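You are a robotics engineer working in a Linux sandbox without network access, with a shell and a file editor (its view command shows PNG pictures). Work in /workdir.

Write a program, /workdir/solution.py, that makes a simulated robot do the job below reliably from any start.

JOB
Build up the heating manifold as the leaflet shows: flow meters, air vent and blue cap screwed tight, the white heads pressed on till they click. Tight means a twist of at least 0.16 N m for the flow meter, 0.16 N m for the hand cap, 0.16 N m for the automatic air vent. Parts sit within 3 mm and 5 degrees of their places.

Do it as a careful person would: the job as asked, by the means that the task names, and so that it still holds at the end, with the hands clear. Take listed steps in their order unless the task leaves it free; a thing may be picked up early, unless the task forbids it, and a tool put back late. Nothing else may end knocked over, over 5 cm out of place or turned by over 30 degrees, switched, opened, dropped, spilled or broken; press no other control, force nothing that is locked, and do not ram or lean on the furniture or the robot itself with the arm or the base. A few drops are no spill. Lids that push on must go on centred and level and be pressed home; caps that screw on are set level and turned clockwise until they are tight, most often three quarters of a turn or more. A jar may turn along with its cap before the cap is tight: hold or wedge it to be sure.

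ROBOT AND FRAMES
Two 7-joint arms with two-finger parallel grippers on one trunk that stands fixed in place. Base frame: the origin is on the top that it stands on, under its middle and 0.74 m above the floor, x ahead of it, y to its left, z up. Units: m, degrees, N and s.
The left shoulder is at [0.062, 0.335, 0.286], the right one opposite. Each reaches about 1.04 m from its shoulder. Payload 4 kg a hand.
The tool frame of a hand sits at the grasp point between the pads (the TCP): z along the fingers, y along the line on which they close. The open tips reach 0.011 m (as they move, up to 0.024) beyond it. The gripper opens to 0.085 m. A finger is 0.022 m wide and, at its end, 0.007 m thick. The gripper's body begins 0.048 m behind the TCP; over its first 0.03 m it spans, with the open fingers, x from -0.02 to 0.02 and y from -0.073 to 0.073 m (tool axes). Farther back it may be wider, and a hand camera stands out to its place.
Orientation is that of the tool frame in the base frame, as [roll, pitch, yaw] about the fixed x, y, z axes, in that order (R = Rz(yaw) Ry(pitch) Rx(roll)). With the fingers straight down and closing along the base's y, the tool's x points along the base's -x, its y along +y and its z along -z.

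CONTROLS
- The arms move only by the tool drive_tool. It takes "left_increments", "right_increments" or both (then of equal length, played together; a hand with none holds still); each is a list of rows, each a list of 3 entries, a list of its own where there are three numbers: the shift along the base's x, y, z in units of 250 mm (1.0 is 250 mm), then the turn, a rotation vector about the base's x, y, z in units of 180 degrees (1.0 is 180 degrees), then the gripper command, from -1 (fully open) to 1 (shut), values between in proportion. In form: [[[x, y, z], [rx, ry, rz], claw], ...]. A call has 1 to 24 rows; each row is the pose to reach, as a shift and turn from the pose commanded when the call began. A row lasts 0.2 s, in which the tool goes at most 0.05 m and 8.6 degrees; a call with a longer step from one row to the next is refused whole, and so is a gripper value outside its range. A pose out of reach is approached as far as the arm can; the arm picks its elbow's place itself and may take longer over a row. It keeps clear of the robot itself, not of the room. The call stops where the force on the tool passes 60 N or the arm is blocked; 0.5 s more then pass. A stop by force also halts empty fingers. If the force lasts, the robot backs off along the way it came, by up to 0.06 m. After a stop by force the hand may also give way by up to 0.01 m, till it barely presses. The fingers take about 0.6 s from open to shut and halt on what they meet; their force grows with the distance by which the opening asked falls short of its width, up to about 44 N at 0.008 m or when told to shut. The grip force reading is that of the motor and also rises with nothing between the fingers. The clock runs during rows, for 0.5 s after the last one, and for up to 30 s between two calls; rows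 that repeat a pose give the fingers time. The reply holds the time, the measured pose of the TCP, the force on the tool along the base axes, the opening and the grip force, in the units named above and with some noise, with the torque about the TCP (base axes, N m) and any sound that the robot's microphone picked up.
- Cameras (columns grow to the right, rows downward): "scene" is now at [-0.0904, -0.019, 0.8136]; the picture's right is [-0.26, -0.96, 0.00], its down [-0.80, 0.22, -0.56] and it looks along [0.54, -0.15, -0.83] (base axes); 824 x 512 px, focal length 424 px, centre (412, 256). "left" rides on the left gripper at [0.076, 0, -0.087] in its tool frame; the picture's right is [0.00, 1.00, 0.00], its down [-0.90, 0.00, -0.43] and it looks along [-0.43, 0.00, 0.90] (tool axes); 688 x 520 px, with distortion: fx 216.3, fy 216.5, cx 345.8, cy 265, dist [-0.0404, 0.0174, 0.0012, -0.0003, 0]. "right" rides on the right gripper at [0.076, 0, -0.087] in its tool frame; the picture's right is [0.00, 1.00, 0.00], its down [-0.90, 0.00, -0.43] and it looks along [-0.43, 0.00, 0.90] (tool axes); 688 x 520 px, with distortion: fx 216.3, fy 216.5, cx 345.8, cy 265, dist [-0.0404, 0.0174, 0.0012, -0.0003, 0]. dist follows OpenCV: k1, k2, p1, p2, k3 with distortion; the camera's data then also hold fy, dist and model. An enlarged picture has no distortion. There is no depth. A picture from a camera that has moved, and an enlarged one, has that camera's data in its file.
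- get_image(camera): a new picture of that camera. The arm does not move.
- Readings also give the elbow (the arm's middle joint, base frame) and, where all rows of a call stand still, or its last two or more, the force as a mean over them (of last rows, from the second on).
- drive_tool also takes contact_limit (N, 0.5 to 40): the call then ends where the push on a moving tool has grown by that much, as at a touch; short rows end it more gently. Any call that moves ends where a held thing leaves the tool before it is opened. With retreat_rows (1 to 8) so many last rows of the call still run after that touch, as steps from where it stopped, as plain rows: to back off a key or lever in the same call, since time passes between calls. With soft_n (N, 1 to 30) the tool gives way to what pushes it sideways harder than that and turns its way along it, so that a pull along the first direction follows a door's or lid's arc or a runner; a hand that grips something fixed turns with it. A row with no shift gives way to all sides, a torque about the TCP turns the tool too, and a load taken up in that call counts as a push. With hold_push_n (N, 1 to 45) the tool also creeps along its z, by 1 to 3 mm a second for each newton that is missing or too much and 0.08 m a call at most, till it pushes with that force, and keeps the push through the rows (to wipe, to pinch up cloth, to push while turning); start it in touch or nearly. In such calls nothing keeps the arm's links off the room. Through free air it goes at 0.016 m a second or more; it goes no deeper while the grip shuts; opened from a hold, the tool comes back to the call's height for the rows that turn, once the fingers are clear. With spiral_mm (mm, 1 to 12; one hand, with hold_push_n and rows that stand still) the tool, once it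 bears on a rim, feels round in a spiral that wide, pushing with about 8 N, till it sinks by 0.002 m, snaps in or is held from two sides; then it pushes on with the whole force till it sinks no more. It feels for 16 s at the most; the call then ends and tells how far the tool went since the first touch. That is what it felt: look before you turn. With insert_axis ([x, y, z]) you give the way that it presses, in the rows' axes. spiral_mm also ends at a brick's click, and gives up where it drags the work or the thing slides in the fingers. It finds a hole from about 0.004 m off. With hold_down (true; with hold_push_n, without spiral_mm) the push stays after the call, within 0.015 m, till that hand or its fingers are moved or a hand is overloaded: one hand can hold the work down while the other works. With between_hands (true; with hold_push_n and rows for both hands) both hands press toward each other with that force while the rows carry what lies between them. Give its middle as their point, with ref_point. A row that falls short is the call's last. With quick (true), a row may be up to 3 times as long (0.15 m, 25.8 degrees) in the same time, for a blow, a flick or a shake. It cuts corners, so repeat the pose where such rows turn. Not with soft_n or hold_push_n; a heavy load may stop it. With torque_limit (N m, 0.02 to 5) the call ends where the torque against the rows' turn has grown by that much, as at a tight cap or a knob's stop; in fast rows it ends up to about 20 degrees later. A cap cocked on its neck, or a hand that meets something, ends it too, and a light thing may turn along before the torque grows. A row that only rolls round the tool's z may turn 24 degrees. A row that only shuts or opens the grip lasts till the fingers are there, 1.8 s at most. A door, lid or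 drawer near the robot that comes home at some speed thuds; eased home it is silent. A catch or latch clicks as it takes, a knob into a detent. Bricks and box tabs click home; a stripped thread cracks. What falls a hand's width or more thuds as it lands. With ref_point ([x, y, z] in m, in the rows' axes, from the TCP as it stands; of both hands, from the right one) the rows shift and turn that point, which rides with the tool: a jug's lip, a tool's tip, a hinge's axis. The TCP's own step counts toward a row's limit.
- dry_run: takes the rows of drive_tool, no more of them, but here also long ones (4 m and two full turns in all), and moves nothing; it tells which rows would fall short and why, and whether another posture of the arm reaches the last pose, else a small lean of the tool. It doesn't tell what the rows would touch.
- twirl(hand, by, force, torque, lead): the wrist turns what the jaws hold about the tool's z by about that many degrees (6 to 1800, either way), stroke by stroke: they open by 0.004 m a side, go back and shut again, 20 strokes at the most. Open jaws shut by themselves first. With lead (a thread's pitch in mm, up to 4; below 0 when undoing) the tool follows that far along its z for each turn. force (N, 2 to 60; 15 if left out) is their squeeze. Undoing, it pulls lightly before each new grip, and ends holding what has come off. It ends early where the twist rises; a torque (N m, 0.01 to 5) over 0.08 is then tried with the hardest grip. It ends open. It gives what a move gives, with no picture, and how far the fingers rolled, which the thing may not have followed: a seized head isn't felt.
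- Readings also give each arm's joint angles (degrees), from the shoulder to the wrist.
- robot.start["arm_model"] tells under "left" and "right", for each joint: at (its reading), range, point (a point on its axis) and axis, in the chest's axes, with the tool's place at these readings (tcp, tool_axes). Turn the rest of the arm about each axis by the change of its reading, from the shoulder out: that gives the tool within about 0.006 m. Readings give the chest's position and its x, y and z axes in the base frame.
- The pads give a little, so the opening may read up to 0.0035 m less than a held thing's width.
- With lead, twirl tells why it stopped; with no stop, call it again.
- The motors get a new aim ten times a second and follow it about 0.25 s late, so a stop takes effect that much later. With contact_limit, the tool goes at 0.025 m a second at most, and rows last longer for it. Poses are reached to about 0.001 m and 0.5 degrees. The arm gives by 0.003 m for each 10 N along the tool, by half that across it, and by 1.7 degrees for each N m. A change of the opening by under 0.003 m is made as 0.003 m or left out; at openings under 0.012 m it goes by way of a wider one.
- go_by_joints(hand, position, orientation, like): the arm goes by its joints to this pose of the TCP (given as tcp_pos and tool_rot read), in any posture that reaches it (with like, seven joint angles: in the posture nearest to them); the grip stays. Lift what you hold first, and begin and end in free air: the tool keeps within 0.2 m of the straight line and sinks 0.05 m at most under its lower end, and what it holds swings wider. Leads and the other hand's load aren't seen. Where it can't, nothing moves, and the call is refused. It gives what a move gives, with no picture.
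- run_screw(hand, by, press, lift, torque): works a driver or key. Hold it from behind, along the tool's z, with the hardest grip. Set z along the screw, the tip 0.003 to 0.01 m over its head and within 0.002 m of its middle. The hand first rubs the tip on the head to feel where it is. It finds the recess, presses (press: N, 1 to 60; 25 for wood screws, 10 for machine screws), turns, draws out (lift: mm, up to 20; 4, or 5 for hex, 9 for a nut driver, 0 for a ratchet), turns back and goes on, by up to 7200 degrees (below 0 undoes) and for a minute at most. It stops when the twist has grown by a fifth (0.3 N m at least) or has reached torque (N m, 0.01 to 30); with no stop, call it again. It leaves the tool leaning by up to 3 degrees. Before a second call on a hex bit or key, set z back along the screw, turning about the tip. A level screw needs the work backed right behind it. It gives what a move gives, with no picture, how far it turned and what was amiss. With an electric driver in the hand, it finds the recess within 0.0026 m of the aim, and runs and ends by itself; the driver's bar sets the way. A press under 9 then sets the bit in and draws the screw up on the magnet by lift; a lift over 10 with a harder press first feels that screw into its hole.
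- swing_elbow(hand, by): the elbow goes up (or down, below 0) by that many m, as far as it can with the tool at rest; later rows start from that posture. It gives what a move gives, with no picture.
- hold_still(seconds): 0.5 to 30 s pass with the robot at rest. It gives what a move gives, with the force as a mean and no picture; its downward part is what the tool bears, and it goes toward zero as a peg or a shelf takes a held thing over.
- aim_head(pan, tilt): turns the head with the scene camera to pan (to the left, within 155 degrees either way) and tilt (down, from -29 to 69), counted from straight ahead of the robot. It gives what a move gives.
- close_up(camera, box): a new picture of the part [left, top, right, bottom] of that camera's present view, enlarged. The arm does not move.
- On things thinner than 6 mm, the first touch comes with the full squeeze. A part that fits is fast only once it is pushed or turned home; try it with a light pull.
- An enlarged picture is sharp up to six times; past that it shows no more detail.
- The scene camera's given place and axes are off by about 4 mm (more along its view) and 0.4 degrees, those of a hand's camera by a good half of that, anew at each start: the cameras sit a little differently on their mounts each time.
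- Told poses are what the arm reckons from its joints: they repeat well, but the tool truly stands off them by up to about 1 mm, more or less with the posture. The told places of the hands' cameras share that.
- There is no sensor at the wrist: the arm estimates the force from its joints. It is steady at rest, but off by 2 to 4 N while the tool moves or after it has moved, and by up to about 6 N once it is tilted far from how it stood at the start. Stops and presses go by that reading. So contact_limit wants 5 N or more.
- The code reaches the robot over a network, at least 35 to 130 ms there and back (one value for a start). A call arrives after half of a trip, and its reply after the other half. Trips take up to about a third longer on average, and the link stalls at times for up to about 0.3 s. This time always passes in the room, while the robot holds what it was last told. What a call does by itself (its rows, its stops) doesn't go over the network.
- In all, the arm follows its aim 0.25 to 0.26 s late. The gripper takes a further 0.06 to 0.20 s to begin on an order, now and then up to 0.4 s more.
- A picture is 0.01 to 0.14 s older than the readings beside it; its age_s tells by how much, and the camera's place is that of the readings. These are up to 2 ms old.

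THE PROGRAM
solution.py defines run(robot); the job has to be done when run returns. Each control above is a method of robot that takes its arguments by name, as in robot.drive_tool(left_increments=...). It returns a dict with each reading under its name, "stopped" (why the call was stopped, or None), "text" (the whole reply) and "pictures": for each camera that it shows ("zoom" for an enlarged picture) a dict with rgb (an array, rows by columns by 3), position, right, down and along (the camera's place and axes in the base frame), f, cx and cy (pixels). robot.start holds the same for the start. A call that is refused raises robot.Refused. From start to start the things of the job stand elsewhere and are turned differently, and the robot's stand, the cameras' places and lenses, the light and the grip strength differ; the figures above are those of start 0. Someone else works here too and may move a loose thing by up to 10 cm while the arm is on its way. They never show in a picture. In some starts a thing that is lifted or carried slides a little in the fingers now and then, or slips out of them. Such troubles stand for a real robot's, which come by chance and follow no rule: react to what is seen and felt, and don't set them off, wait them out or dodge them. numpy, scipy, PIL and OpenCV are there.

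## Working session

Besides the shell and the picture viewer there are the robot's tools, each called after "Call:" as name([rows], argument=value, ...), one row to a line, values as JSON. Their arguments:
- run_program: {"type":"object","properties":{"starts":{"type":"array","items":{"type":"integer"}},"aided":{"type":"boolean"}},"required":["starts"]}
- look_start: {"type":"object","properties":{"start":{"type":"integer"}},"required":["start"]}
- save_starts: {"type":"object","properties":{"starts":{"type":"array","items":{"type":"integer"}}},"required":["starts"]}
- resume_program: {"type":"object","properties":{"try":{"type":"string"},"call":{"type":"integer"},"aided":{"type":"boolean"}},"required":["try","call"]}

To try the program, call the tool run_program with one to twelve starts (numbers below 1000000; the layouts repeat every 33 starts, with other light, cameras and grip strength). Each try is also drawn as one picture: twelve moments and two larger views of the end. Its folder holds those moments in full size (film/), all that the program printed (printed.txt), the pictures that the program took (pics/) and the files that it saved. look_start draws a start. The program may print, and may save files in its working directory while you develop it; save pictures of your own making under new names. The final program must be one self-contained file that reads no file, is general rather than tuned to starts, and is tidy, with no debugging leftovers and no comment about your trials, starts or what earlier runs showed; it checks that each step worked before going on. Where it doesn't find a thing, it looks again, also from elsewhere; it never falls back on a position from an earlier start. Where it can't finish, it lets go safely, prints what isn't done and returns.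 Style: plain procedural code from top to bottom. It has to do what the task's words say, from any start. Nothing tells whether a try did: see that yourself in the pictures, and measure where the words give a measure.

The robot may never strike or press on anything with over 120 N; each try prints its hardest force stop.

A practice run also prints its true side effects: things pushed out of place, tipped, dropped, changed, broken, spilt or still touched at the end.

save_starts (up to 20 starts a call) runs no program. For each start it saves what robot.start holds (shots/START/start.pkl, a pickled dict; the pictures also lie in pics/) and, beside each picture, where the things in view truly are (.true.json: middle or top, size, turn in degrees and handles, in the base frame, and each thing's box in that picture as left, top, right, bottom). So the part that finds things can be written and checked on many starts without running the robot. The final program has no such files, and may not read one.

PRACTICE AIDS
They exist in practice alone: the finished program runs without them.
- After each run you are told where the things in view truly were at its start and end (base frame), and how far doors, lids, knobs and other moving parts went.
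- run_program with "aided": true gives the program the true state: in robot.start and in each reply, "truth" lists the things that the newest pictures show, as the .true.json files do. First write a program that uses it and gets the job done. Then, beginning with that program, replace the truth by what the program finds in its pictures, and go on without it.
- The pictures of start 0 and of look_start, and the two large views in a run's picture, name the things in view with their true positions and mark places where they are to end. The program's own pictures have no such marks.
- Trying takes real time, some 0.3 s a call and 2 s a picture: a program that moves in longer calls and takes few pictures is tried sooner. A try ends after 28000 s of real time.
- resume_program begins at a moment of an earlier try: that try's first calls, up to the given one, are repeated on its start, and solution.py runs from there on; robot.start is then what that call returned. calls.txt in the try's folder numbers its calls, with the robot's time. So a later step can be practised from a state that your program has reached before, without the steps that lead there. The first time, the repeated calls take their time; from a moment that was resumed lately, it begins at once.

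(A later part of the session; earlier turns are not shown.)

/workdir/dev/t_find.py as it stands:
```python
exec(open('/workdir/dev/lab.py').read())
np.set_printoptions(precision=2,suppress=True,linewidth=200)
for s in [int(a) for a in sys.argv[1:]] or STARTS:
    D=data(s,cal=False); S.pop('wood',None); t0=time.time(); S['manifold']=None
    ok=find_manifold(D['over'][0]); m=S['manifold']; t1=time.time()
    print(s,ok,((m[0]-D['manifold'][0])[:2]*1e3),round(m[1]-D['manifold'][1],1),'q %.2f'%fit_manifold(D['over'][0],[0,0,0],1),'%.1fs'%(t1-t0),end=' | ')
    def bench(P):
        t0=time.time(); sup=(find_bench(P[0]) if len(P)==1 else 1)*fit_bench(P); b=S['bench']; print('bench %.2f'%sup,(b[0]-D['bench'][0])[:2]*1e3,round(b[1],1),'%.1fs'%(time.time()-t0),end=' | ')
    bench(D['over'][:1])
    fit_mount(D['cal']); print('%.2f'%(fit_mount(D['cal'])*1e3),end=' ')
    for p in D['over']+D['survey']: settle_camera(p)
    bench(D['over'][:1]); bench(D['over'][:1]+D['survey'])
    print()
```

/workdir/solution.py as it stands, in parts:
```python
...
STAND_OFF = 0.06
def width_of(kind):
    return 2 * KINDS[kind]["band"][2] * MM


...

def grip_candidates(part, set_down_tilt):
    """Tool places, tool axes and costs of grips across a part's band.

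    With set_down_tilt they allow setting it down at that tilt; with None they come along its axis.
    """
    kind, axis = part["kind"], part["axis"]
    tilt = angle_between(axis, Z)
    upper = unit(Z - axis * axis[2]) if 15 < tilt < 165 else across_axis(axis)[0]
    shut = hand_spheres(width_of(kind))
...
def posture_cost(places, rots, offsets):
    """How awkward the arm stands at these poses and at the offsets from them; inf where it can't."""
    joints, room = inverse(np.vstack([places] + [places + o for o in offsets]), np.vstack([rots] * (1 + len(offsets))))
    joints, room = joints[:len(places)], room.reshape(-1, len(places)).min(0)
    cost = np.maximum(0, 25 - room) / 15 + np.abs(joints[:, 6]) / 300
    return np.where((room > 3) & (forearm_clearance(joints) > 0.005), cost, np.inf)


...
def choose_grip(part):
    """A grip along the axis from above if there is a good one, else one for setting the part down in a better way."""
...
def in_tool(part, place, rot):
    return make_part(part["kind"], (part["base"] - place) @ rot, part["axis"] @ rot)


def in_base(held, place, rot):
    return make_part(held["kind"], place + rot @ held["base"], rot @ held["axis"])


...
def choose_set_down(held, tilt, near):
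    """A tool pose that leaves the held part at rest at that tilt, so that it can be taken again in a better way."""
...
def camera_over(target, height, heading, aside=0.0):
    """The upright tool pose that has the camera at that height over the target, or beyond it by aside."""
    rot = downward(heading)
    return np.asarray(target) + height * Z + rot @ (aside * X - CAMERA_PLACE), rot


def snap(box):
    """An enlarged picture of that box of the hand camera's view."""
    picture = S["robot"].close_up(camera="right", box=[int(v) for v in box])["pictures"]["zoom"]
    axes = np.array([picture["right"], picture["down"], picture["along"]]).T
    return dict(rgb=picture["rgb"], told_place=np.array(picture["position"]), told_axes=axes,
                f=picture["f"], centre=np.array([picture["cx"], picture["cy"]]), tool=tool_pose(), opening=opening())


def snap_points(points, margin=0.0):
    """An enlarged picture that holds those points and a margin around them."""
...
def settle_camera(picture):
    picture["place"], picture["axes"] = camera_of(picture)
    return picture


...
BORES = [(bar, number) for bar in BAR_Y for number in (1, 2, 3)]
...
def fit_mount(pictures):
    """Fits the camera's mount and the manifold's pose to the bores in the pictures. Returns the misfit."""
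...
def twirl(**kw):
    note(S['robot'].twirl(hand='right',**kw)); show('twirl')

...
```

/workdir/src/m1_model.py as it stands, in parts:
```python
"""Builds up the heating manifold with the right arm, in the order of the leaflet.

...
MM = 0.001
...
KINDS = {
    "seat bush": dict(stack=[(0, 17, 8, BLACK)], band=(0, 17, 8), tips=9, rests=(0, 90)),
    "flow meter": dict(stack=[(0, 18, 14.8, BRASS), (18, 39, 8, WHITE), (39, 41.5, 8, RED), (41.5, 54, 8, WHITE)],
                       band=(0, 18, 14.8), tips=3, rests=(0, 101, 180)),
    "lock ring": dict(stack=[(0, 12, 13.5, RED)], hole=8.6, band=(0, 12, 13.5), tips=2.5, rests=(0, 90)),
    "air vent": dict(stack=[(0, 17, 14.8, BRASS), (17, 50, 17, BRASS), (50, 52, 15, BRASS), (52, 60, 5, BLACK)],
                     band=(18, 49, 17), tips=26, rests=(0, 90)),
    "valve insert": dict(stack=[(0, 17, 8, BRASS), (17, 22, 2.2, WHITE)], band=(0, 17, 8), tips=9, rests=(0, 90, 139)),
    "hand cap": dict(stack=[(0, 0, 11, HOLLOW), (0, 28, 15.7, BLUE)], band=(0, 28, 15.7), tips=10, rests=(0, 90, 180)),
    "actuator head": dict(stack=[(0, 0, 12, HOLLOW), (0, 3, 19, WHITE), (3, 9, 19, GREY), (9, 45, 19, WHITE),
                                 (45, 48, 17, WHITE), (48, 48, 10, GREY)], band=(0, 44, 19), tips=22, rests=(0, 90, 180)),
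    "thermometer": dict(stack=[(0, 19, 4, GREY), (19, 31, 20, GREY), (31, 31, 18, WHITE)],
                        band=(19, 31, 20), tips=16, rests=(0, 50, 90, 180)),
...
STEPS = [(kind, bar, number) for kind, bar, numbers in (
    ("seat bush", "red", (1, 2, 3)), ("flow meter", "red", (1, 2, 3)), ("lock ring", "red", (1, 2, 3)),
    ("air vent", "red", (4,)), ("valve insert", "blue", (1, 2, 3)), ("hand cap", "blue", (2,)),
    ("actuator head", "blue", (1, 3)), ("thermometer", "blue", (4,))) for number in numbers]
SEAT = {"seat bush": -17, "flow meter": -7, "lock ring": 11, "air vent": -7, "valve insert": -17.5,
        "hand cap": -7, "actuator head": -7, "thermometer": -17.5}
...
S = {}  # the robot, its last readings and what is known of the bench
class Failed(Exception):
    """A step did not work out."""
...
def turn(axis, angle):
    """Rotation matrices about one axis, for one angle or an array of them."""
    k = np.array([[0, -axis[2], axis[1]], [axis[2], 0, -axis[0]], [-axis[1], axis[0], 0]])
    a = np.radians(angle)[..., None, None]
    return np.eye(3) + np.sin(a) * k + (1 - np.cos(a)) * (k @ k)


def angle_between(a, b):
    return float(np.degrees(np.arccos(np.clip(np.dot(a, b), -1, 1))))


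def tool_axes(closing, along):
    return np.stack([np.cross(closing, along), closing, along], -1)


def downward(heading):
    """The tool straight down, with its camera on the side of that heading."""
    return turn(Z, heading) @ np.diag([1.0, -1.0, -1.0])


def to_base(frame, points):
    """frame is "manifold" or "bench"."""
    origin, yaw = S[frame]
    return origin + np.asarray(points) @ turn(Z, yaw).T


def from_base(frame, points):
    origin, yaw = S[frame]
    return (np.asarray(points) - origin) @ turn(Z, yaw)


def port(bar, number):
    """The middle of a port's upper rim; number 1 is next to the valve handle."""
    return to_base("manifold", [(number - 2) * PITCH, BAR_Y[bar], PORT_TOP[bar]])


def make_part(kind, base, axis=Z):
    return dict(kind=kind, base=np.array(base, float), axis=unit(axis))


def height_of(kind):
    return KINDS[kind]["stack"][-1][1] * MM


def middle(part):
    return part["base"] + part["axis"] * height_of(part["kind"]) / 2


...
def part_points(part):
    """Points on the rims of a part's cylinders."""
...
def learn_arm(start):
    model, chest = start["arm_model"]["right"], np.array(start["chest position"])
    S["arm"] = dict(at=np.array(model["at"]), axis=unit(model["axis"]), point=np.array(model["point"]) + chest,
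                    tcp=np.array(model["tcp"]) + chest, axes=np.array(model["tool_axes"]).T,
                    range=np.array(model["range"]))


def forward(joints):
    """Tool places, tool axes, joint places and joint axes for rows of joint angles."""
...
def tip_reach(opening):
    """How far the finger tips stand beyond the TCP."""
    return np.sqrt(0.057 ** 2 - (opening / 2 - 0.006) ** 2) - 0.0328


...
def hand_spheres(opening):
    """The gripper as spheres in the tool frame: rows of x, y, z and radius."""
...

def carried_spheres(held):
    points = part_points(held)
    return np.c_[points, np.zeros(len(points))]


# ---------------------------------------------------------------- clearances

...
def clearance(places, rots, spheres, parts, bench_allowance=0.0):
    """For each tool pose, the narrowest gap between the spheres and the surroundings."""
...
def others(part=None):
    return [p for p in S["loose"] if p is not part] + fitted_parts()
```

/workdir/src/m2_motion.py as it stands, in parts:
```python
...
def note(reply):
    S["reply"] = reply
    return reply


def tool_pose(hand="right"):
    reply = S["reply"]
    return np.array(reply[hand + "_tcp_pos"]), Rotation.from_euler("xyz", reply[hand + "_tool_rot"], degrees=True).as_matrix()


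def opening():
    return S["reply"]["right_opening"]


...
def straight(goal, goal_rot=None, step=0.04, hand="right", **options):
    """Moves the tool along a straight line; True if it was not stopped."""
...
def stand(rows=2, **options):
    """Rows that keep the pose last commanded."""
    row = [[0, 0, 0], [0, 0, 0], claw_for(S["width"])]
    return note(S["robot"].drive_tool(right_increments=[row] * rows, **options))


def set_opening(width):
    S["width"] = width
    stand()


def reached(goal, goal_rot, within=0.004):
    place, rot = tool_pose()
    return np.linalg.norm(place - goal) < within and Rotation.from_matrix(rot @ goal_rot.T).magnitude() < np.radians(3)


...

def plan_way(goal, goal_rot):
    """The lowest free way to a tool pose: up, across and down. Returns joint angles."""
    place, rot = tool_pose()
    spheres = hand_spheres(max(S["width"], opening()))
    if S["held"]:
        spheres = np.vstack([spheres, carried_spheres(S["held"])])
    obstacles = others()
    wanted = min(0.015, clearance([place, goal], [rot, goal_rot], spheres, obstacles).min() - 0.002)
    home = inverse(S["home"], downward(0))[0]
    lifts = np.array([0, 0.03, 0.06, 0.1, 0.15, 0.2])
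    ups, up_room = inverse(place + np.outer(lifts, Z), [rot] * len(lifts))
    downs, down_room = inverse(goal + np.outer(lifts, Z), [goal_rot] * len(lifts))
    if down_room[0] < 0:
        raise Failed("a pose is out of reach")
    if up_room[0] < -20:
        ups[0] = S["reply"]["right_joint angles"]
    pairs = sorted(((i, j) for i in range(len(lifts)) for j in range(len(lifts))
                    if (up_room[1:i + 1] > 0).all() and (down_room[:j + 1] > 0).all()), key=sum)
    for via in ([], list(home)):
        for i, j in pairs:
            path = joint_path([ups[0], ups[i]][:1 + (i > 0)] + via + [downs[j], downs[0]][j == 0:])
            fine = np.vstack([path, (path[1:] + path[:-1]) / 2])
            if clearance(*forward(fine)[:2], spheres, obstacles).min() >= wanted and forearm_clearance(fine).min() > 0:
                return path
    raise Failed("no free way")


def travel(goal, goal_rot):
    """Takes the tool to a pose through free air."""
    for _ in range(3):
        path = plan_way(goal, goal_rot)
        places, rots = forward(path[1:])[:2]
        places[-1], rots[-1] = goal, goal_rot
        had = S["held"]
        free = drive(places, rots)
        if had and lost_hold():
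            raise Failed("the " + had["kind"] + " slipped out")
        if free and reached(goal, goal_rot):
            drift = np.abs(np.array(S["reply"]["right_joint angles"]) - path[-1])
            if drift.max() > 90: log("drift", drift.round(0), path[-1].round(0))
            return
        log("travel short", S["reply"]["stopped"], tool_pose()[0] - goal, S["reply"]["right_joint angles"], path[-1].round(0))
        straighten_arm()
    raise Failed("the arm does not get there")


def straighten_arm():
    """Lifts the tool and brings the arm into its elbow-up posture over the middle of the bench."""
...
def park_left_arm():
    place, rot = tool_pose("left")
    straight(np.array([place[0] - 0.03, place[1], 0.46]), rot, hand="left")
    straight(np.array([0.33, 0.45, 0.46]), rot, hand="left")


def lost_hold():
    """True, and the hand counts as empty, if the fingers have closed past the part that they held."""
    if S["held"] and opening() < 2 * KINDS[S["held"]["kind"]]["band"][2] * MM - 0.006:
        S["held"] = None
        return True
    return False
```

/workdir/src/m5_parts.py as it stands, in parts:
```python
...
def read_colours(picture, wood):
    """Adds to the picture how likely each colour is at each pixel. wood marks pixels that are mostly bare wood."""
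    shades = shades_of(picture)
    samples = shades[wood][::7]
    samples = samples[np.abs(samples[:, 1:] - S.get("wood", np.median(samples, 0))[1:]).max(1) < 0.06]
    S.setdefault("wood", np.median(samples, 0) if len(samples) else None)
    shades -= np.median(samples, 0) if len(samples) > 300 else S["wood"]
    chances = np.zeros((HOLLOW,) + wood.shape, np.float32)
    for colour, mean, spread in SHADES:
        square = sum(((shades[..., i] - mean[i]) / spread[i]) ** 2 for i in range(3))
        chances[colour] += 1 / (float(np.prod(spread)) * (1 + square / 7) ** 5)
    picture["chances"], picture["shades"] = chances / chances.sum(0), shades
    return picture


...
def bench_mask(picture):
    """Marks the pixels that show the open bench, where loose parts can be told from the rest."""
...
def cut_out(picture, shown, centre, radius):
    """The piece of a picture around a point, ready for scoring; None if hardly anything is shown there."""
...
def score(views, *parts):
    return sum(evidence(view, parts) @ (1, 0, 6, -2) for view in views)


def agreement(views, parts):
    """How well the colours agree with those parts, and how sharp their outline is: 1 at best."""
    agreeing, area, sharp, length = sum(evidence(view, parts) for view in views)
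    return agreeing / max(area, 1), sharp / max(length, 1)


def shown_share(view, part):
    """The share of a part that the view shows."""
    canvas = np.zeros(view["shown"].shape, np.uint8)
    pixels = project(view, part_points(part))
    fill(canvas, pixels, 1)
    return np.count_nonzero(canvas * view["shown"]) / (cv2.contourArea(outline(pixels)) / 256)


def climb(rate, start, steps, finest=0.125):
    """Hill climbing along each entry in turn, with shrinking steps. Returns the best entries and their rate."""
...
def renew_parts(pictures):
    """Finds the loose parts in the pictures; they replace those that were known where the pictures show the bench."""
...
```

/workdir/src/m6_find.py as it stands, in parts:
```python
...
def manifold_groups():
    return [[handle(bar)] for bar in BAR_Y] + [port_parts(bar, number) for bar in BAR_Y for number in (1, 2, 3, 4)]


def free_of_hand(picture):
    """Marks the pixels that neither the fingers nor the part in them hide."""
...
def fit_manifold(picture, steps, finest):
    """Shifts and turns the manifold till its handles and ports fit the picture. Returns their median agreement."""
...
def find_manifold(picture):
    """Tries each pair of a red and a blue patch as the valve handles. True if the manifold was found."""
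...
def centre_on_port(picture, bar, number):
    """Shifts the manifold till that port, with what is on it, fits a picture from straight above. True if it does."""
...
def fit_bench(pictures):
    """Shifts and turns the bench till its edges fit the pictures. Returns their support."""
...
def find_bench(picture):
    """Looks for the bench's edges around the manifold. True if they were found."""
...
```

```bash
cd /workdir
cat > src/m7_job.py <<'E'


# ---------------------------------------------------------------- looking

HOME = np.array([0.50, -0.30, 0.30])
OVERVIEWS = [((0.54, -0.22, 0), 0.47, 70), ((0.60, -0.27, 0), 0.44, 0), ((0.50, -0.10, 0), 0.52, 40), ((0.55, -0.40, 0), 0.47, 20)]
WIDE, MEDIUM = (60, 0, 628, 426), (172, 32, 516, 290)  # boxes in the hand camera's view


def go_over(target, height):
    """Takes the camera to about that height over the target, as nearly straight above it as the arm allows."""
    options = [(rise, heading, back) for rise in (0, 0.03, 0.07, 0.12) for heading in range(0, 360, 20) for back in (0, 0.025, 0.05, 0.08)]
    poses = [camera_over(target, height + rise, heading, -back) for rise, heading, back in options]
    places, rots = np.array([p[0] for p in poses]), np.array([p[1] for p in poses])
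    swing = Rotation.from_matrix(rots @ tool_pose()[1].T).magnitude()
    cost = np.array(options) @ (25, 0, 50) + 0.3 * swing + posture_cost(places, rots, [])
    cost[clearance(places, rots, moving_spheres(), others()) < 0.015] = np.inf
    if not np.isfinite(cost.min()):
        raise Failed("there is no place to look from")
    travel(places[cost.argmin()], rots[cost.argmin()])


def learn_mount():
    """Views the empty bores from all sides to learn how the camera truly sits. True if the views agree."""
    bores = np.array([port(*bore) for bore in BORES])
    pictures = []
    for heading, height in ((-120, 0.2), (-50, 0.29), (20, 0.16), (90, 0.29), (160, 0.2)):
        place, rot = camera_over(bores.mean(0), height, heading, 0.02)
        if np.isfinite(posture_cost(place[None], rot[None], [])[0]):
            travel(place, rot)
            pictures.append(snap_points(bores, 0.02))
    fit_mount(pictures)
    return len(pictures) > 2 and fit_mount(pictures) < 0.0005


def get_bearings():
    """Finds the manifold and the bench, and learns the camera's mount."""
    for view in OVERVIEWS:
        straight(*camera_over(*view))
        picture = snap(WIDE)
        if find_manifold(picture) and find_bench(picture) and learn_mount() and find_bench(settle_camera(picture)):
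            return
        S["mount"] = np.zeros(6)
        straighten_arm()
    raise Failed("the manifold is not to be found")


def find_manifold_again():
    for view in OVERVIEWS:
        travel(*camera_over(*view))
        if find_manifold(snap(WIDE)):
            go_over(port("red", 2) / 2 + port("blue", 3) / 2, 0.26)
            picture = snap_points([middle(group[0]) for group in manifold_groups()], 0.03)
            read_colours(picture, free_of_hand(picture))
            if fit_manifold(picture, [0.002, 0.002, 1.0], 0.06) > 0.35:
                return
    raise Failed("the manifold is not to be found")


def survey(aside=0.0):
    """Looks over the whole bench for loose parts; aside shifts the places that it looks from."""
    pictures = []
    for x, y in ((-0.5, 0.3), (-0.36, 0.28), (-0.2, 0.28), (-0.07, 0.28), (-0.07, 0.08), (-0.2, 0.08), (-0.36, 0.08), (-0.52, 0.1)):
        go_over(to_base("bench", [x + aside, y + abs(aside), 0]), 0.3)
        pictures.append(snap(MEDIUM))
    fit_bench(pictures)
    renew_parts(pictures)


def look_closely(part):
    """Finds a part and its neighbours anew from above. Returns it, or None if it is no longer near there."""
    go_over(middle(part) * [1, 1, 0], 0.19)
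    pictures = [snap_points(middle(part), 0.085)]
    pictures[0]["bench"] = bench_mask(pictures[0])
    S["loose"] = [p for p in S["loose"] if p is not part]
    renew_parts(pictures)
    near = [p for p in S["loose"] if p["kind"] == part["kind"] and np.linalg.norm(middle(p) - middle(part)) < 0.03]
    return min(near, key=lambda p: np.linalg.norm(middle(p) - middle(part)), default=None)


def still_there(part):
    """Whether a picture from where the hand stands still shows the part in its place."""
    picture = snap_points(middle(part), 0.05)
    shown = bench_mask(picture)
    view = cut_out(read_colours(picture, shown), shown, middle(part), 0.042)
    if view is None or shown_share(view, part) < 0.4:
        return True

    def shifted(shift):
        return dict(part, base=part["base"] + [shift[0], shift[1], 0])

    shift = climb(lambda shift: score([view], shifted(shift)), np.zeros(2), [0.0016, 0.0016], 0.2)[0]
    return np.linalg.norm(shift) < 0.003 and np.mean(agreement([view], [shifted(shift)])) > 0.3


def measure_port(bar, number):
    """Measures from straight above where a port is now."""
    for _ in range(3):
        go_over(port(bar, number), 0.17 + (0.02 if bar == "red" else 0))
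        before = port(bar, number)
        picture = snap_points(before, 0.045)
        read_colours(picture, np.zeros(picture["rgb"].shape[:2], bool))
        if centre_on_port(picture, bar, number) and np.linalg.norm(port(bar, number) - before) < 0.003:
            return
        find_manifold_again()
    raise Failed("the port is not to be made out")


def manifold_stayed():
    """Whether a picture from where the hand stands shows the manifold where it was measured."""
    known, picture = S["manifold"], snap(WIDE)
    read_colours(picture, np.zeros(picture["rgb"].shape[:2], bool))
    agrees = fit_manifold(picture, [0.002, 0.002, 0], 0.2)
    moved, S["manifold"] = np.linalg.norm(S["manifold"][0] - known[0]), known
    return agrees > 0.3 and moved < 0.003


# ---------------------------------------------------------------- taking parts

def check_hold():
    kind = S["held"]["kind"]
    if lost_hold():
        raise Failed("the " + kind + " slipped out")


def back_off(distance=STAND_OFF):
    place, rot = tool_pose()
    straight(place - distance * rot[:, 2], step=0.02)


def let_go(gap=0.007):
    set_opening(opening() + 2 * gap)
    S["held"] = None


def pick_up(part, grip):
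    """Takes a resting part and lifts it a little. False if it has been moved in the meantime."""
    S["width"] = grip["opening"]
    travel(grip["place"] - STAND_OFF * grip["rot"][:, 2], grip["rot"])
    if not still_there(part):
        return False
    if not straight(grip["place"], grip["rot"], step=0.005, contact_limit=12):
        back_off()
        raise Failed("the fingers met something on the way to the " + part["kind"])
    set_opening(0)
    if abs(opening() - width_of(part["kind"])) > 0.004:
        set_opening(grip["opening"])
        back_off()
        raise Failed("the fingers missed the " + part["kind"])
    held = in_tool(part, *tool_pose())
    S["held"] = make_part(part["kind"], held["base"] * [1, 0, 1], held["axis"] * [1, 0, 1])  # the pads centre it
    S["loose"] = [p for p in S["loose"] if p is not part]
    straight(tool_pose()[0] + 0.025 * Z, step=0.0125)
    check_hold()
    return True


def set_down(tilt):
    """Leaves the held part on a free spot of the bench, at that tilt. Returns it as it should rest there."""
    spot = choose_set_down(S["held"], tilt, tool_pose()[0])
    if spot is None:
        raise Failed("there is no room to set the " + S["held"]["kind"] + " down")
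    travel(spot["place"] + 0.03 * Z, spot["rot"])
    straight(spot["place"] + 0.012 * Z, spot["rot"], step=0.005, contact_limit=7)
    straight(spot["place"] - 0.004 * Z, spot["rot"], step=0.002, contact_limit=6)
    check_hold()
    let_go()
    back_off()
    S["loose"].append(spot["part"])
    return spot["part"]


def choose_part(kind, goal):
    """The loose part of that kind that is easiest to take; the bench is searched if none is known."""
    for aside in (None, 0.0, 0.04, -0.04):
        if aside is not None:
            survey(aside)
        parts = [part for part in S["loose"] if part["kind"] == kind]
        if len(parts) == 1:
            return parts[0]
        if parts:
            return min(parts, key=lambda p: (choose_grip(p) or dict(cost=20))["cost"] + 3 * np.linalg.norm(middle(p) - goal))
    raise Failed("no " + kind + " is to be found")


def fetch(kind, goal):
    """Gets a part of that kind into the hand, held from above along its axis."""
    part = None
    for _ in range(10):
        part = look_closely(part or choose_part(kind, goal))
        if part is None:
            continue
        grip = choose_grip(part)
        if grip is None:
            raise Failed("the fingers can't get at the " + kind)
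        if pick_up(part, grip):
            if grip["set_down_tilt"] is None:
                return
            part = set_down(grip["set_down_tilt"])
    raise Failed("the " + kind + " can't be taken upright")


# ---------------------------------------------------------------- fitting parts

SCREWED = ("flow meter", "air vent", "hand cap")
PRESS = {"seat bush": 45, "valve insert": 45, "actuator head": 45, "lock ring": 15, "thermometer": 12}  # N
ENTRY = {"seat bush": -6, "valve insert": -6, "flow meter": -2, "air vent": -2, "hand cap": -2,
         "actuator head": -1, "lock ring": 11, "thermometer": -17.5}  # mm over the rim, as far as the grip puts a part


def upright_pose(held, base, obstacles):
    """The best tool pose that has the held part standing with its base at that point."""
    in_hand = tool_axes(Y, held["axis"])
    rots = turn(Z, np.arange(0, 360, 10.0)) @ in_hand.T
    places = base - rots @ held["base"]
    margin = clearance(places, rots, hand_spheres(width_of(held["kind"]) + 0.012), obstacles)
    swing = Rotation.from_matrix(rots @ tool_pose()[1].T).magnitude()
    cost = posture_cost(places, rots, [0.07 * Z]) + np.maximum(0, 0.012 - margin) / 0.002 + 0.2 * swing
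    if not np.isfinite(cost.min()):
        raise Failed("the port is out of reach")
    return places[cost.argmin()], rots[cost.argmin()]


def put_on(kind, bar, number):
    """Brings the held part over its port and lowers it on or into it."""
    rim = port(bar, number)
    highest = rim[2] + (SEAT["flow meter"] * MM + height_of("flow meter") if kind == "lock ring" else 0)
    place, rot = upright_pose(S["held"], rim + ENTRY[kind] * MM * Z, others())
    over = place + (highest - rim[2] - ENTRY[kind] * MM) * Z
    travel(over + 0.025 * Z, rot)
    if not manifold_stayed():
        find_manifold_again()
        raise Failed("the manifold has been moved")
    straight(over + 0.006 * Z, rot, step=0.005, contact_limit=7)
    straight(place - 0.002 * Z, rot, step=0.002, contact_limit=7 if kind in SCREWED else 14)
    check_hold()
    if kind == "lock ring" and tool_pose()[0][2] > place[2] + 0.008:
        stand(4, hold_push_n=15, spiral_mm=3)
        straight(place - 0.002 * Z, rot, step=0.002, contact_limit=14)
    if kind == "actuator head":
        stand(8, hold_push_n=35)


def screw_tight(kind):
    """Turns the part between the fingers till the twist has risen."""
    if kind == "flow meter":  # a higher grip keeps the knuckles clear of the next meter
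        let_go(0.004)
        straight(tool_pose()[0] + 0.005 * Z)
    S["held"] = None
    for _ in range(5):
        reply = note(S["robot"].twirl(hand="right", by=1800, force=15, torque=0.25, lead=1.5))
        S["width"] = opening()
        if "torque asked" in (reply["stopped"] or ""):
            return
    raise Failed("the " + kind + " does not get tight")


def press_home(kind, bar, number):
    """Feels with the finger tips how high a part stands on its port, and presses it down if it is one to be pressed.

    Returns how far it stood over its seat at the first touch and at the end.
    """
    straddle = 0.021 if kind == "lock ring" else 0.0
    seat = port(bar, number) + (SEAT[kind] * MM + height_of(kind) + tip_reach(straddle)) * Z
    rot = downward(np.degrees(np.arctan2(*tool_pose()[1][1::-1, 0])))
    straight(np.array([*tool_pose()[0][:2], seat[2] + (0.045 if straddle else 0.025)]), step=0.02)
    S["width"] = straddle
    straight(np.array([*seat[:2], tool_pose()[0][2]]), rot)
    stand()
    straight(seat - 0.005 * Z, rot, step=0.003, contact_limit=7)
    first = last = tool_pose()[0][2] - seat[2]
    for _ in range(3 if kind in PRESS and first > -0.003 else 0):
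        stand(8, hold_push_n=PRESS[kind])
        before, last = last, tool_pose()[0][2] - seat[2]
        if before - last < 0.0005 or last < 0.0005:
            break
    straight(seat + (0.045 if straddle else 0.025) * Z, rot, step=0.02)
    return first, last


def do_step(kind, bar, number):
    """Fits one part and makes sure that it sits on its seat."""
    for attempt in range(6):
        try:
            measure_port(bar, number)
            if not S["held"]:
                fetch(kind, port(bar, number))
            put_on(kind, bar, number)
            if kind in SCREWED:
                screw_tight(kind)
            else:
                let_go(0.005)
            first, last = press_home(kind, bar, number)
            if abs(last) > 0.002:
                raise Failed("the " + kind + " is not on its seat")
            S["done"].append((kind, bar, number))
            return
        except Failed as trouble:
            print("%s on %s port %d: %s" % (kind, bar, number, trouble))
            if not S["held"]:
                set_opening(max(opening(), 0.02))
            survey()
    raise Failed("it did not work in several tries")


def run(robot):
    S.update(robot=robot, reply=robot.start, held=None, width=0.0, loose=[], done=[], mount=np.zeros(6), manifold=None, home=HOME)
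    learn_arm(robot.start)
    try:
        park_left_arm()
        straighten_arm()
        get_bearings()
        survey()
        for step in STEPS:
            do_step(*step)
    except (Failed, robot.Refused) as trouble:
        print("Stopped:", trouble)
    straighten_arm()
    for step in STEPS[len(S["done"]):]:
        print("Not done: %s on %s port %d" % step)
E
python3 - <<'E'
s=open('/workdir/src/m2_motion.py').read()
s=s.replace('''def plan_way(goal, goal_rot):
    """The lowest free way to a tool pose: up, across and down. Returns joint angles."""
    place, rot = tool_pose()
    spheres = hand_spheres(max(S["width"], opening()))
    if S["held"]:
        spheres = np.vstack([spheres, carried_spheres(S["held"])])
    obstacles = others()
''','''def moving_spheres():
    """The gripper, at the opening that it has and at the one asked, and what it holds."""
    spheres = [hand_spheres(opening())]
    if S["held"]:
        spheres.append(np.pad(part_points(S["held"]), ((0, 0), (0, 1))))
    elif abs(S["width"] - opening()) > 0.004:
        spheres.append(hand_spheres(S["width"]))
    return np.vstack(spheres)


def plan_way(goal, goal_rot):
    """The lowest free way to a tool pose: up, across and down. Returns joint angles."""
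    place, rot = tool_pose()
    spheres, obstacles = moving_spheres(), others()
''')
s=s.replace('''        if free and reached(goal, goal_rot):
            drift = np.abs(np.array(S["reply"]["right_joint angles"]) - path[-1])
            if drift.max() > 90: log("drift", drift.round(0), path[-1].round(0))
            return
        log("travel short", S["reply"]["stopped"], tool_pose()[0] - goal, S["reply"]["right_joint angles"], path[-1].round(0))
''','''        if free and reached(goal, goal_rot):
            return
''')
s=s.replace('''        places, rots = forward(path[1:])[:2]
''','''        places, rots = forward(path[min(1, len(path) - 1):])[:2]
''')
open('/workdir/src/m2_motion.py','w').write(s)
s=open('/workdir/src/m1_model.py').read()
a=s.index('def carried_spheres'); b=s.index('# ---------------------------------------------------------------- clearances')
s=s[:a]+s[b:]
open('/workdir/src/m1_model.py','w').write(s)
s=open('/workdir/src/m5_parts.py').read()
s=s.replace('''    samples = shades[wood][::7]
    samples = samples[np.abs(samples[:, 1:] - S.get("wood", np.median(samples, 0))[1:]).max(1) < 0.06]
    S.setdefault("wood", np.median(samples, 0) if len(samples) else None)
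''','''    samples = shades[wood][::7]
    if "wood" not in S:
        S["wood"] = np.median(samples, 0)
    samples = samples[np.abs(samples - S["wood"])[:, 1:].max(1) < 0.06]
''')
open('/workdir/src/m5_parts.py','w').write(s)
E
cat > dev/spy.py <<'E'


# ---- development only: logging against the truth
import time as _time, pickle as _pickle, traceback as _tb
np.set_printoptions(precision=1, suppress=True, linewidth=200)
_NAME={'automatic air vent':'air vent','dial thermometer':'thermometer'}
_L=open('log.txt','w')
def log(*a): print('%6.1f'%S['reply']['time'],*a,file=_L,flush=True)
def _truth(kind,P):
    c=[t for t in S.get('truth',[]) if _NAME.get(t['name'],t['name'])==kind]
    t=min(c,key=lambda t:np.linalg.norm(np.array(t['centre'])-P)) if c else None
    return t if t and np.linalg.norm(np.array(t['centre'])-P)<0.05 else None
def _err(part):
    t=_truth(part['kind'],middle(part))
    return '-' if t is None else 'truth-est %s tilt %d/%.0f'%((np.array(t['centre'])-middle(part))*1e3,t['tilt'],angle_between(part['axis'],Z))
class _Robot:
    def __init__(s,r): s.r=r; s.start=r.start; s.Refused=r.Refused; s.n=0
    def __getattr__(s,name):
        def call(**kw):
            rep=getattr(s.r,name)(**kw); s.n+=1
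            if name=='close_up': S['truth']=rep.get('truth',[]); S['npic']=S.get('npic',0)+1
            else:
                extra=[l for l in rep['text'].split('\n') if not l.startswith(('time','left','right_','chest','head p','right joints','stopped','truth'))]
                opt={k:v for k,v in kw.items() if 'increments' not in k and k!='hand'}
                st=rep['stopped']
                if st and 'as much as was asked' in st: st='touch'
                if (st and (st!='touch' or 'V' in _FLAGS)) or extra or ('V' in _FLAGS and opt): log('   #%d'%s.n,name,opt if name!='go_by_joints' else '',(np.array(rep['right_tcp_pos'])*1e3),'F',rep['right_ft_force'],'w',rep['right_opening'],st,extra)
            return rep
        return call
_FLAGS=''
def _wrap(name,after=None,before=None):
    f=globals()[name]
    def g(*a,**k):
        if before: before(*a,**k)
        r=f(*a,**k)
        if after: after(r,*a,**k)
        return r
    globals()[name]=g
def _desc(p): return '%s@%s t%.0f'%(p['kind'].split()[-1],(from_base('bench',middle(p))*1e3).round()[:2],angle_between(p['axis'],Z))
_wrap('look_closely',lambda r,p: log('look',_desc(p),'->',r and (_desc(r)+' q%.2f s%.2f '%(r['quality'],r['sharp'])+_err(r)),'pic',S['npic']))
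_wrap('survey',lambda r,*a: log('survey',len(S['loose']),'; '.join(_desc(p) for p in S['loose'])))
_wrap('pick_up',lambda r,p,g: log('picked',r,'w',opening()),lambda p,g: log('grip then',g['set_down_tilt'],'cost %.1f margin %.1f gap %.0f lean %.0f'%(g['cost'],g['margin']*1e3,(g['opening']-width_of(p['kind']))*500,angle_between(g['rot'][:,2],-Z)),'call',S['robot'].n))
_wrap('manifold_stayed',lambda r: log('over port',r,'in hand',_err(in_base(S['held'],*tool_pose())),'pic',S['npic']))
_wrap('press_home',lambda r,*a: log('pressed',a,np.array(r)*1e3))
_wrap('set_down',lambda r,*a: log('set',_desc(r)))
_wrap('straighten_arm',None,lambda: log('straighten',S['reply']['right_joint angles']))
_wrap('find_manifold_again',lambda r: log('manifold again',S['manifold']))
_wrap('get_bearings',lambda r: log('mount',S['mount'].round(2).tolist(),'manifold',S['manifold'][0]*1e3,round(S['manifold'][1],2),'bench',S['bench'][0]*1e3,round(S['bench'][1],2)))
def _mp(r,bar,n):
    t=_truth('heating manifold',S['manifold'][0]+[0.006,0,0.053])
    log('port',bar,n,'origin',S['manifold'][0]*1e3,t and 'truth-est %s'%((np.array(t['centre'])-to_base('manifold',[0.006,0,0.053]))*1e3))
_wrap('measure_port',_mp)
def _save(*step):
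    log('==',step,'call',S['robot'].n)
    _pickle.dump({k:v for k,v in S.items() if k not in('robot','reply')},open('state_%02d.pkl'%len(S['done']),'wb'))
_wrap('do_step',None,_save)
_init=Failed.__init__
def _finit(self,*a): _init(self,*a); log('FAILED',*a,'call',S['robot'].n)
Failed.__init__=_finit
_run=run
def run(robot):
    S['reply']=robot.start
    _run(_Robot(robot)); log('end',len(S['done']),'cpu %.0f'%_time.process_time())
E
cat > dev/build.sh <<'E'
#!/bin/bash
cd /workdir; cat src/m[1-9]*.py > solution.py
[ "$1" = dev ] && cat dev/spy.py >> solution.py
[ -n "$2" ] && cat "$2" >> solution.py
python3 -m pyflakes solution.py 2>/dev/null; python3 -c "import ast;ast.parse(open('/workdir/solution.py').read())"
E
chmod +x dev/build.sh; sed -i "s/_FLAGS=''/_FLAGS='V'/" dev/spy.py; dev/build.sh dev
```

```text
(no output)
```

Call:
run_program(starts=[3], aided=true)

```text
start 3: the program ran to its end; ended at 1521 s after 580 calls; force stops 0; side effects: none; picture: runs/024_start3/film.png
truly, at the start (base frame, m): heating manifold middle [0.524, -0.12, 0.053], turned 0.0 degrees; seat bush middle [0.289, -0.08, 0.009], turned -173.0 degrees; lock ring middle [0.338, -0.153, 0.006], turned -88.0 degrees; valve insert middle [0.792, -0.2, 0.011], turned -34.0 degrees; seat bush middle [0.344, -0.204, 0.009], turned -12.0 degrees; lock ring middle [0.424, -0.328, 0.006], turned 171.0 degrees; valve insert middle [0.617, -0.252, 0.011], turned 179.0 degrees; seat bush middle [0.581, -0.233, 0.009], turned -161.0 degrees; lock ring middle [0.515, -0.267, 0.006], turned 22.0 degrees; valve insert middle [0.377, -0.237, 0.011], turned -89.0 degrees; dial thermometer middle [0.715, -0.128, 0.016], turned -148.0 degrees; flow meter middle [0.45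, -0.25, 0.013], turned 81.0 degrees; flow meter middle [0.351, -0.3, 0.013], turned -163.0 degrees; flow meter middle [0.26, -0.199, 0.013], turned -79.0 degrees; actuator head middle [0.578, -0.303, 0.019], turned 22.0 degrees; actuator head middle [0.692, -0.208, 0.019], turned -75.0 degrees
truly, at the end (base frame, m): heating manifold middle [0.524, -0.121, 0.053], turned 0.0 degrees; seat bush middle [0.518, -0.08, 0.098], turned -172.0 degrees; lock ring middle [0.575, -0.08, 0.123], turned -85.0 degrees; seat bush middle [0.576, -0.08, 0.098], turned -10.0 degrees; lock ring middle [0.517, -0.08, 0.123], turned 176.0 degrees; valve insert middle [0.575, -0.16, 0.073], turned 178.0 degrees; seat bush middle [0.46, -0.08, 0.098], turned -159.0 degrees; lock ring middle [0.459, -0.081, 0.123], turned 26.0 degrees; valve insert middle [0.46, -0.161, 0.073], turned -78.0 degrees; dial thermometer middle [0.634, -0.16, 0.078], turned -127.0 degrees; flow meter middle [0.459, -0.081, 0.126], turned -35.0 degrees; flow meter middle [0.517, -0.081, 0.126], turned -80.0 degrees; flow meter middle [0.575, -0.08, 0.126], turned -62.0 degrees; actuator head middle [0.576, -0.16, 0.097], turned -76.0 degrees; actuator head middle [0.46, -0.161, 0.097], turned -85.0 degrees; hand cap middle [0.518, -0.161, 0.087], turned -2.0 degrees
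```

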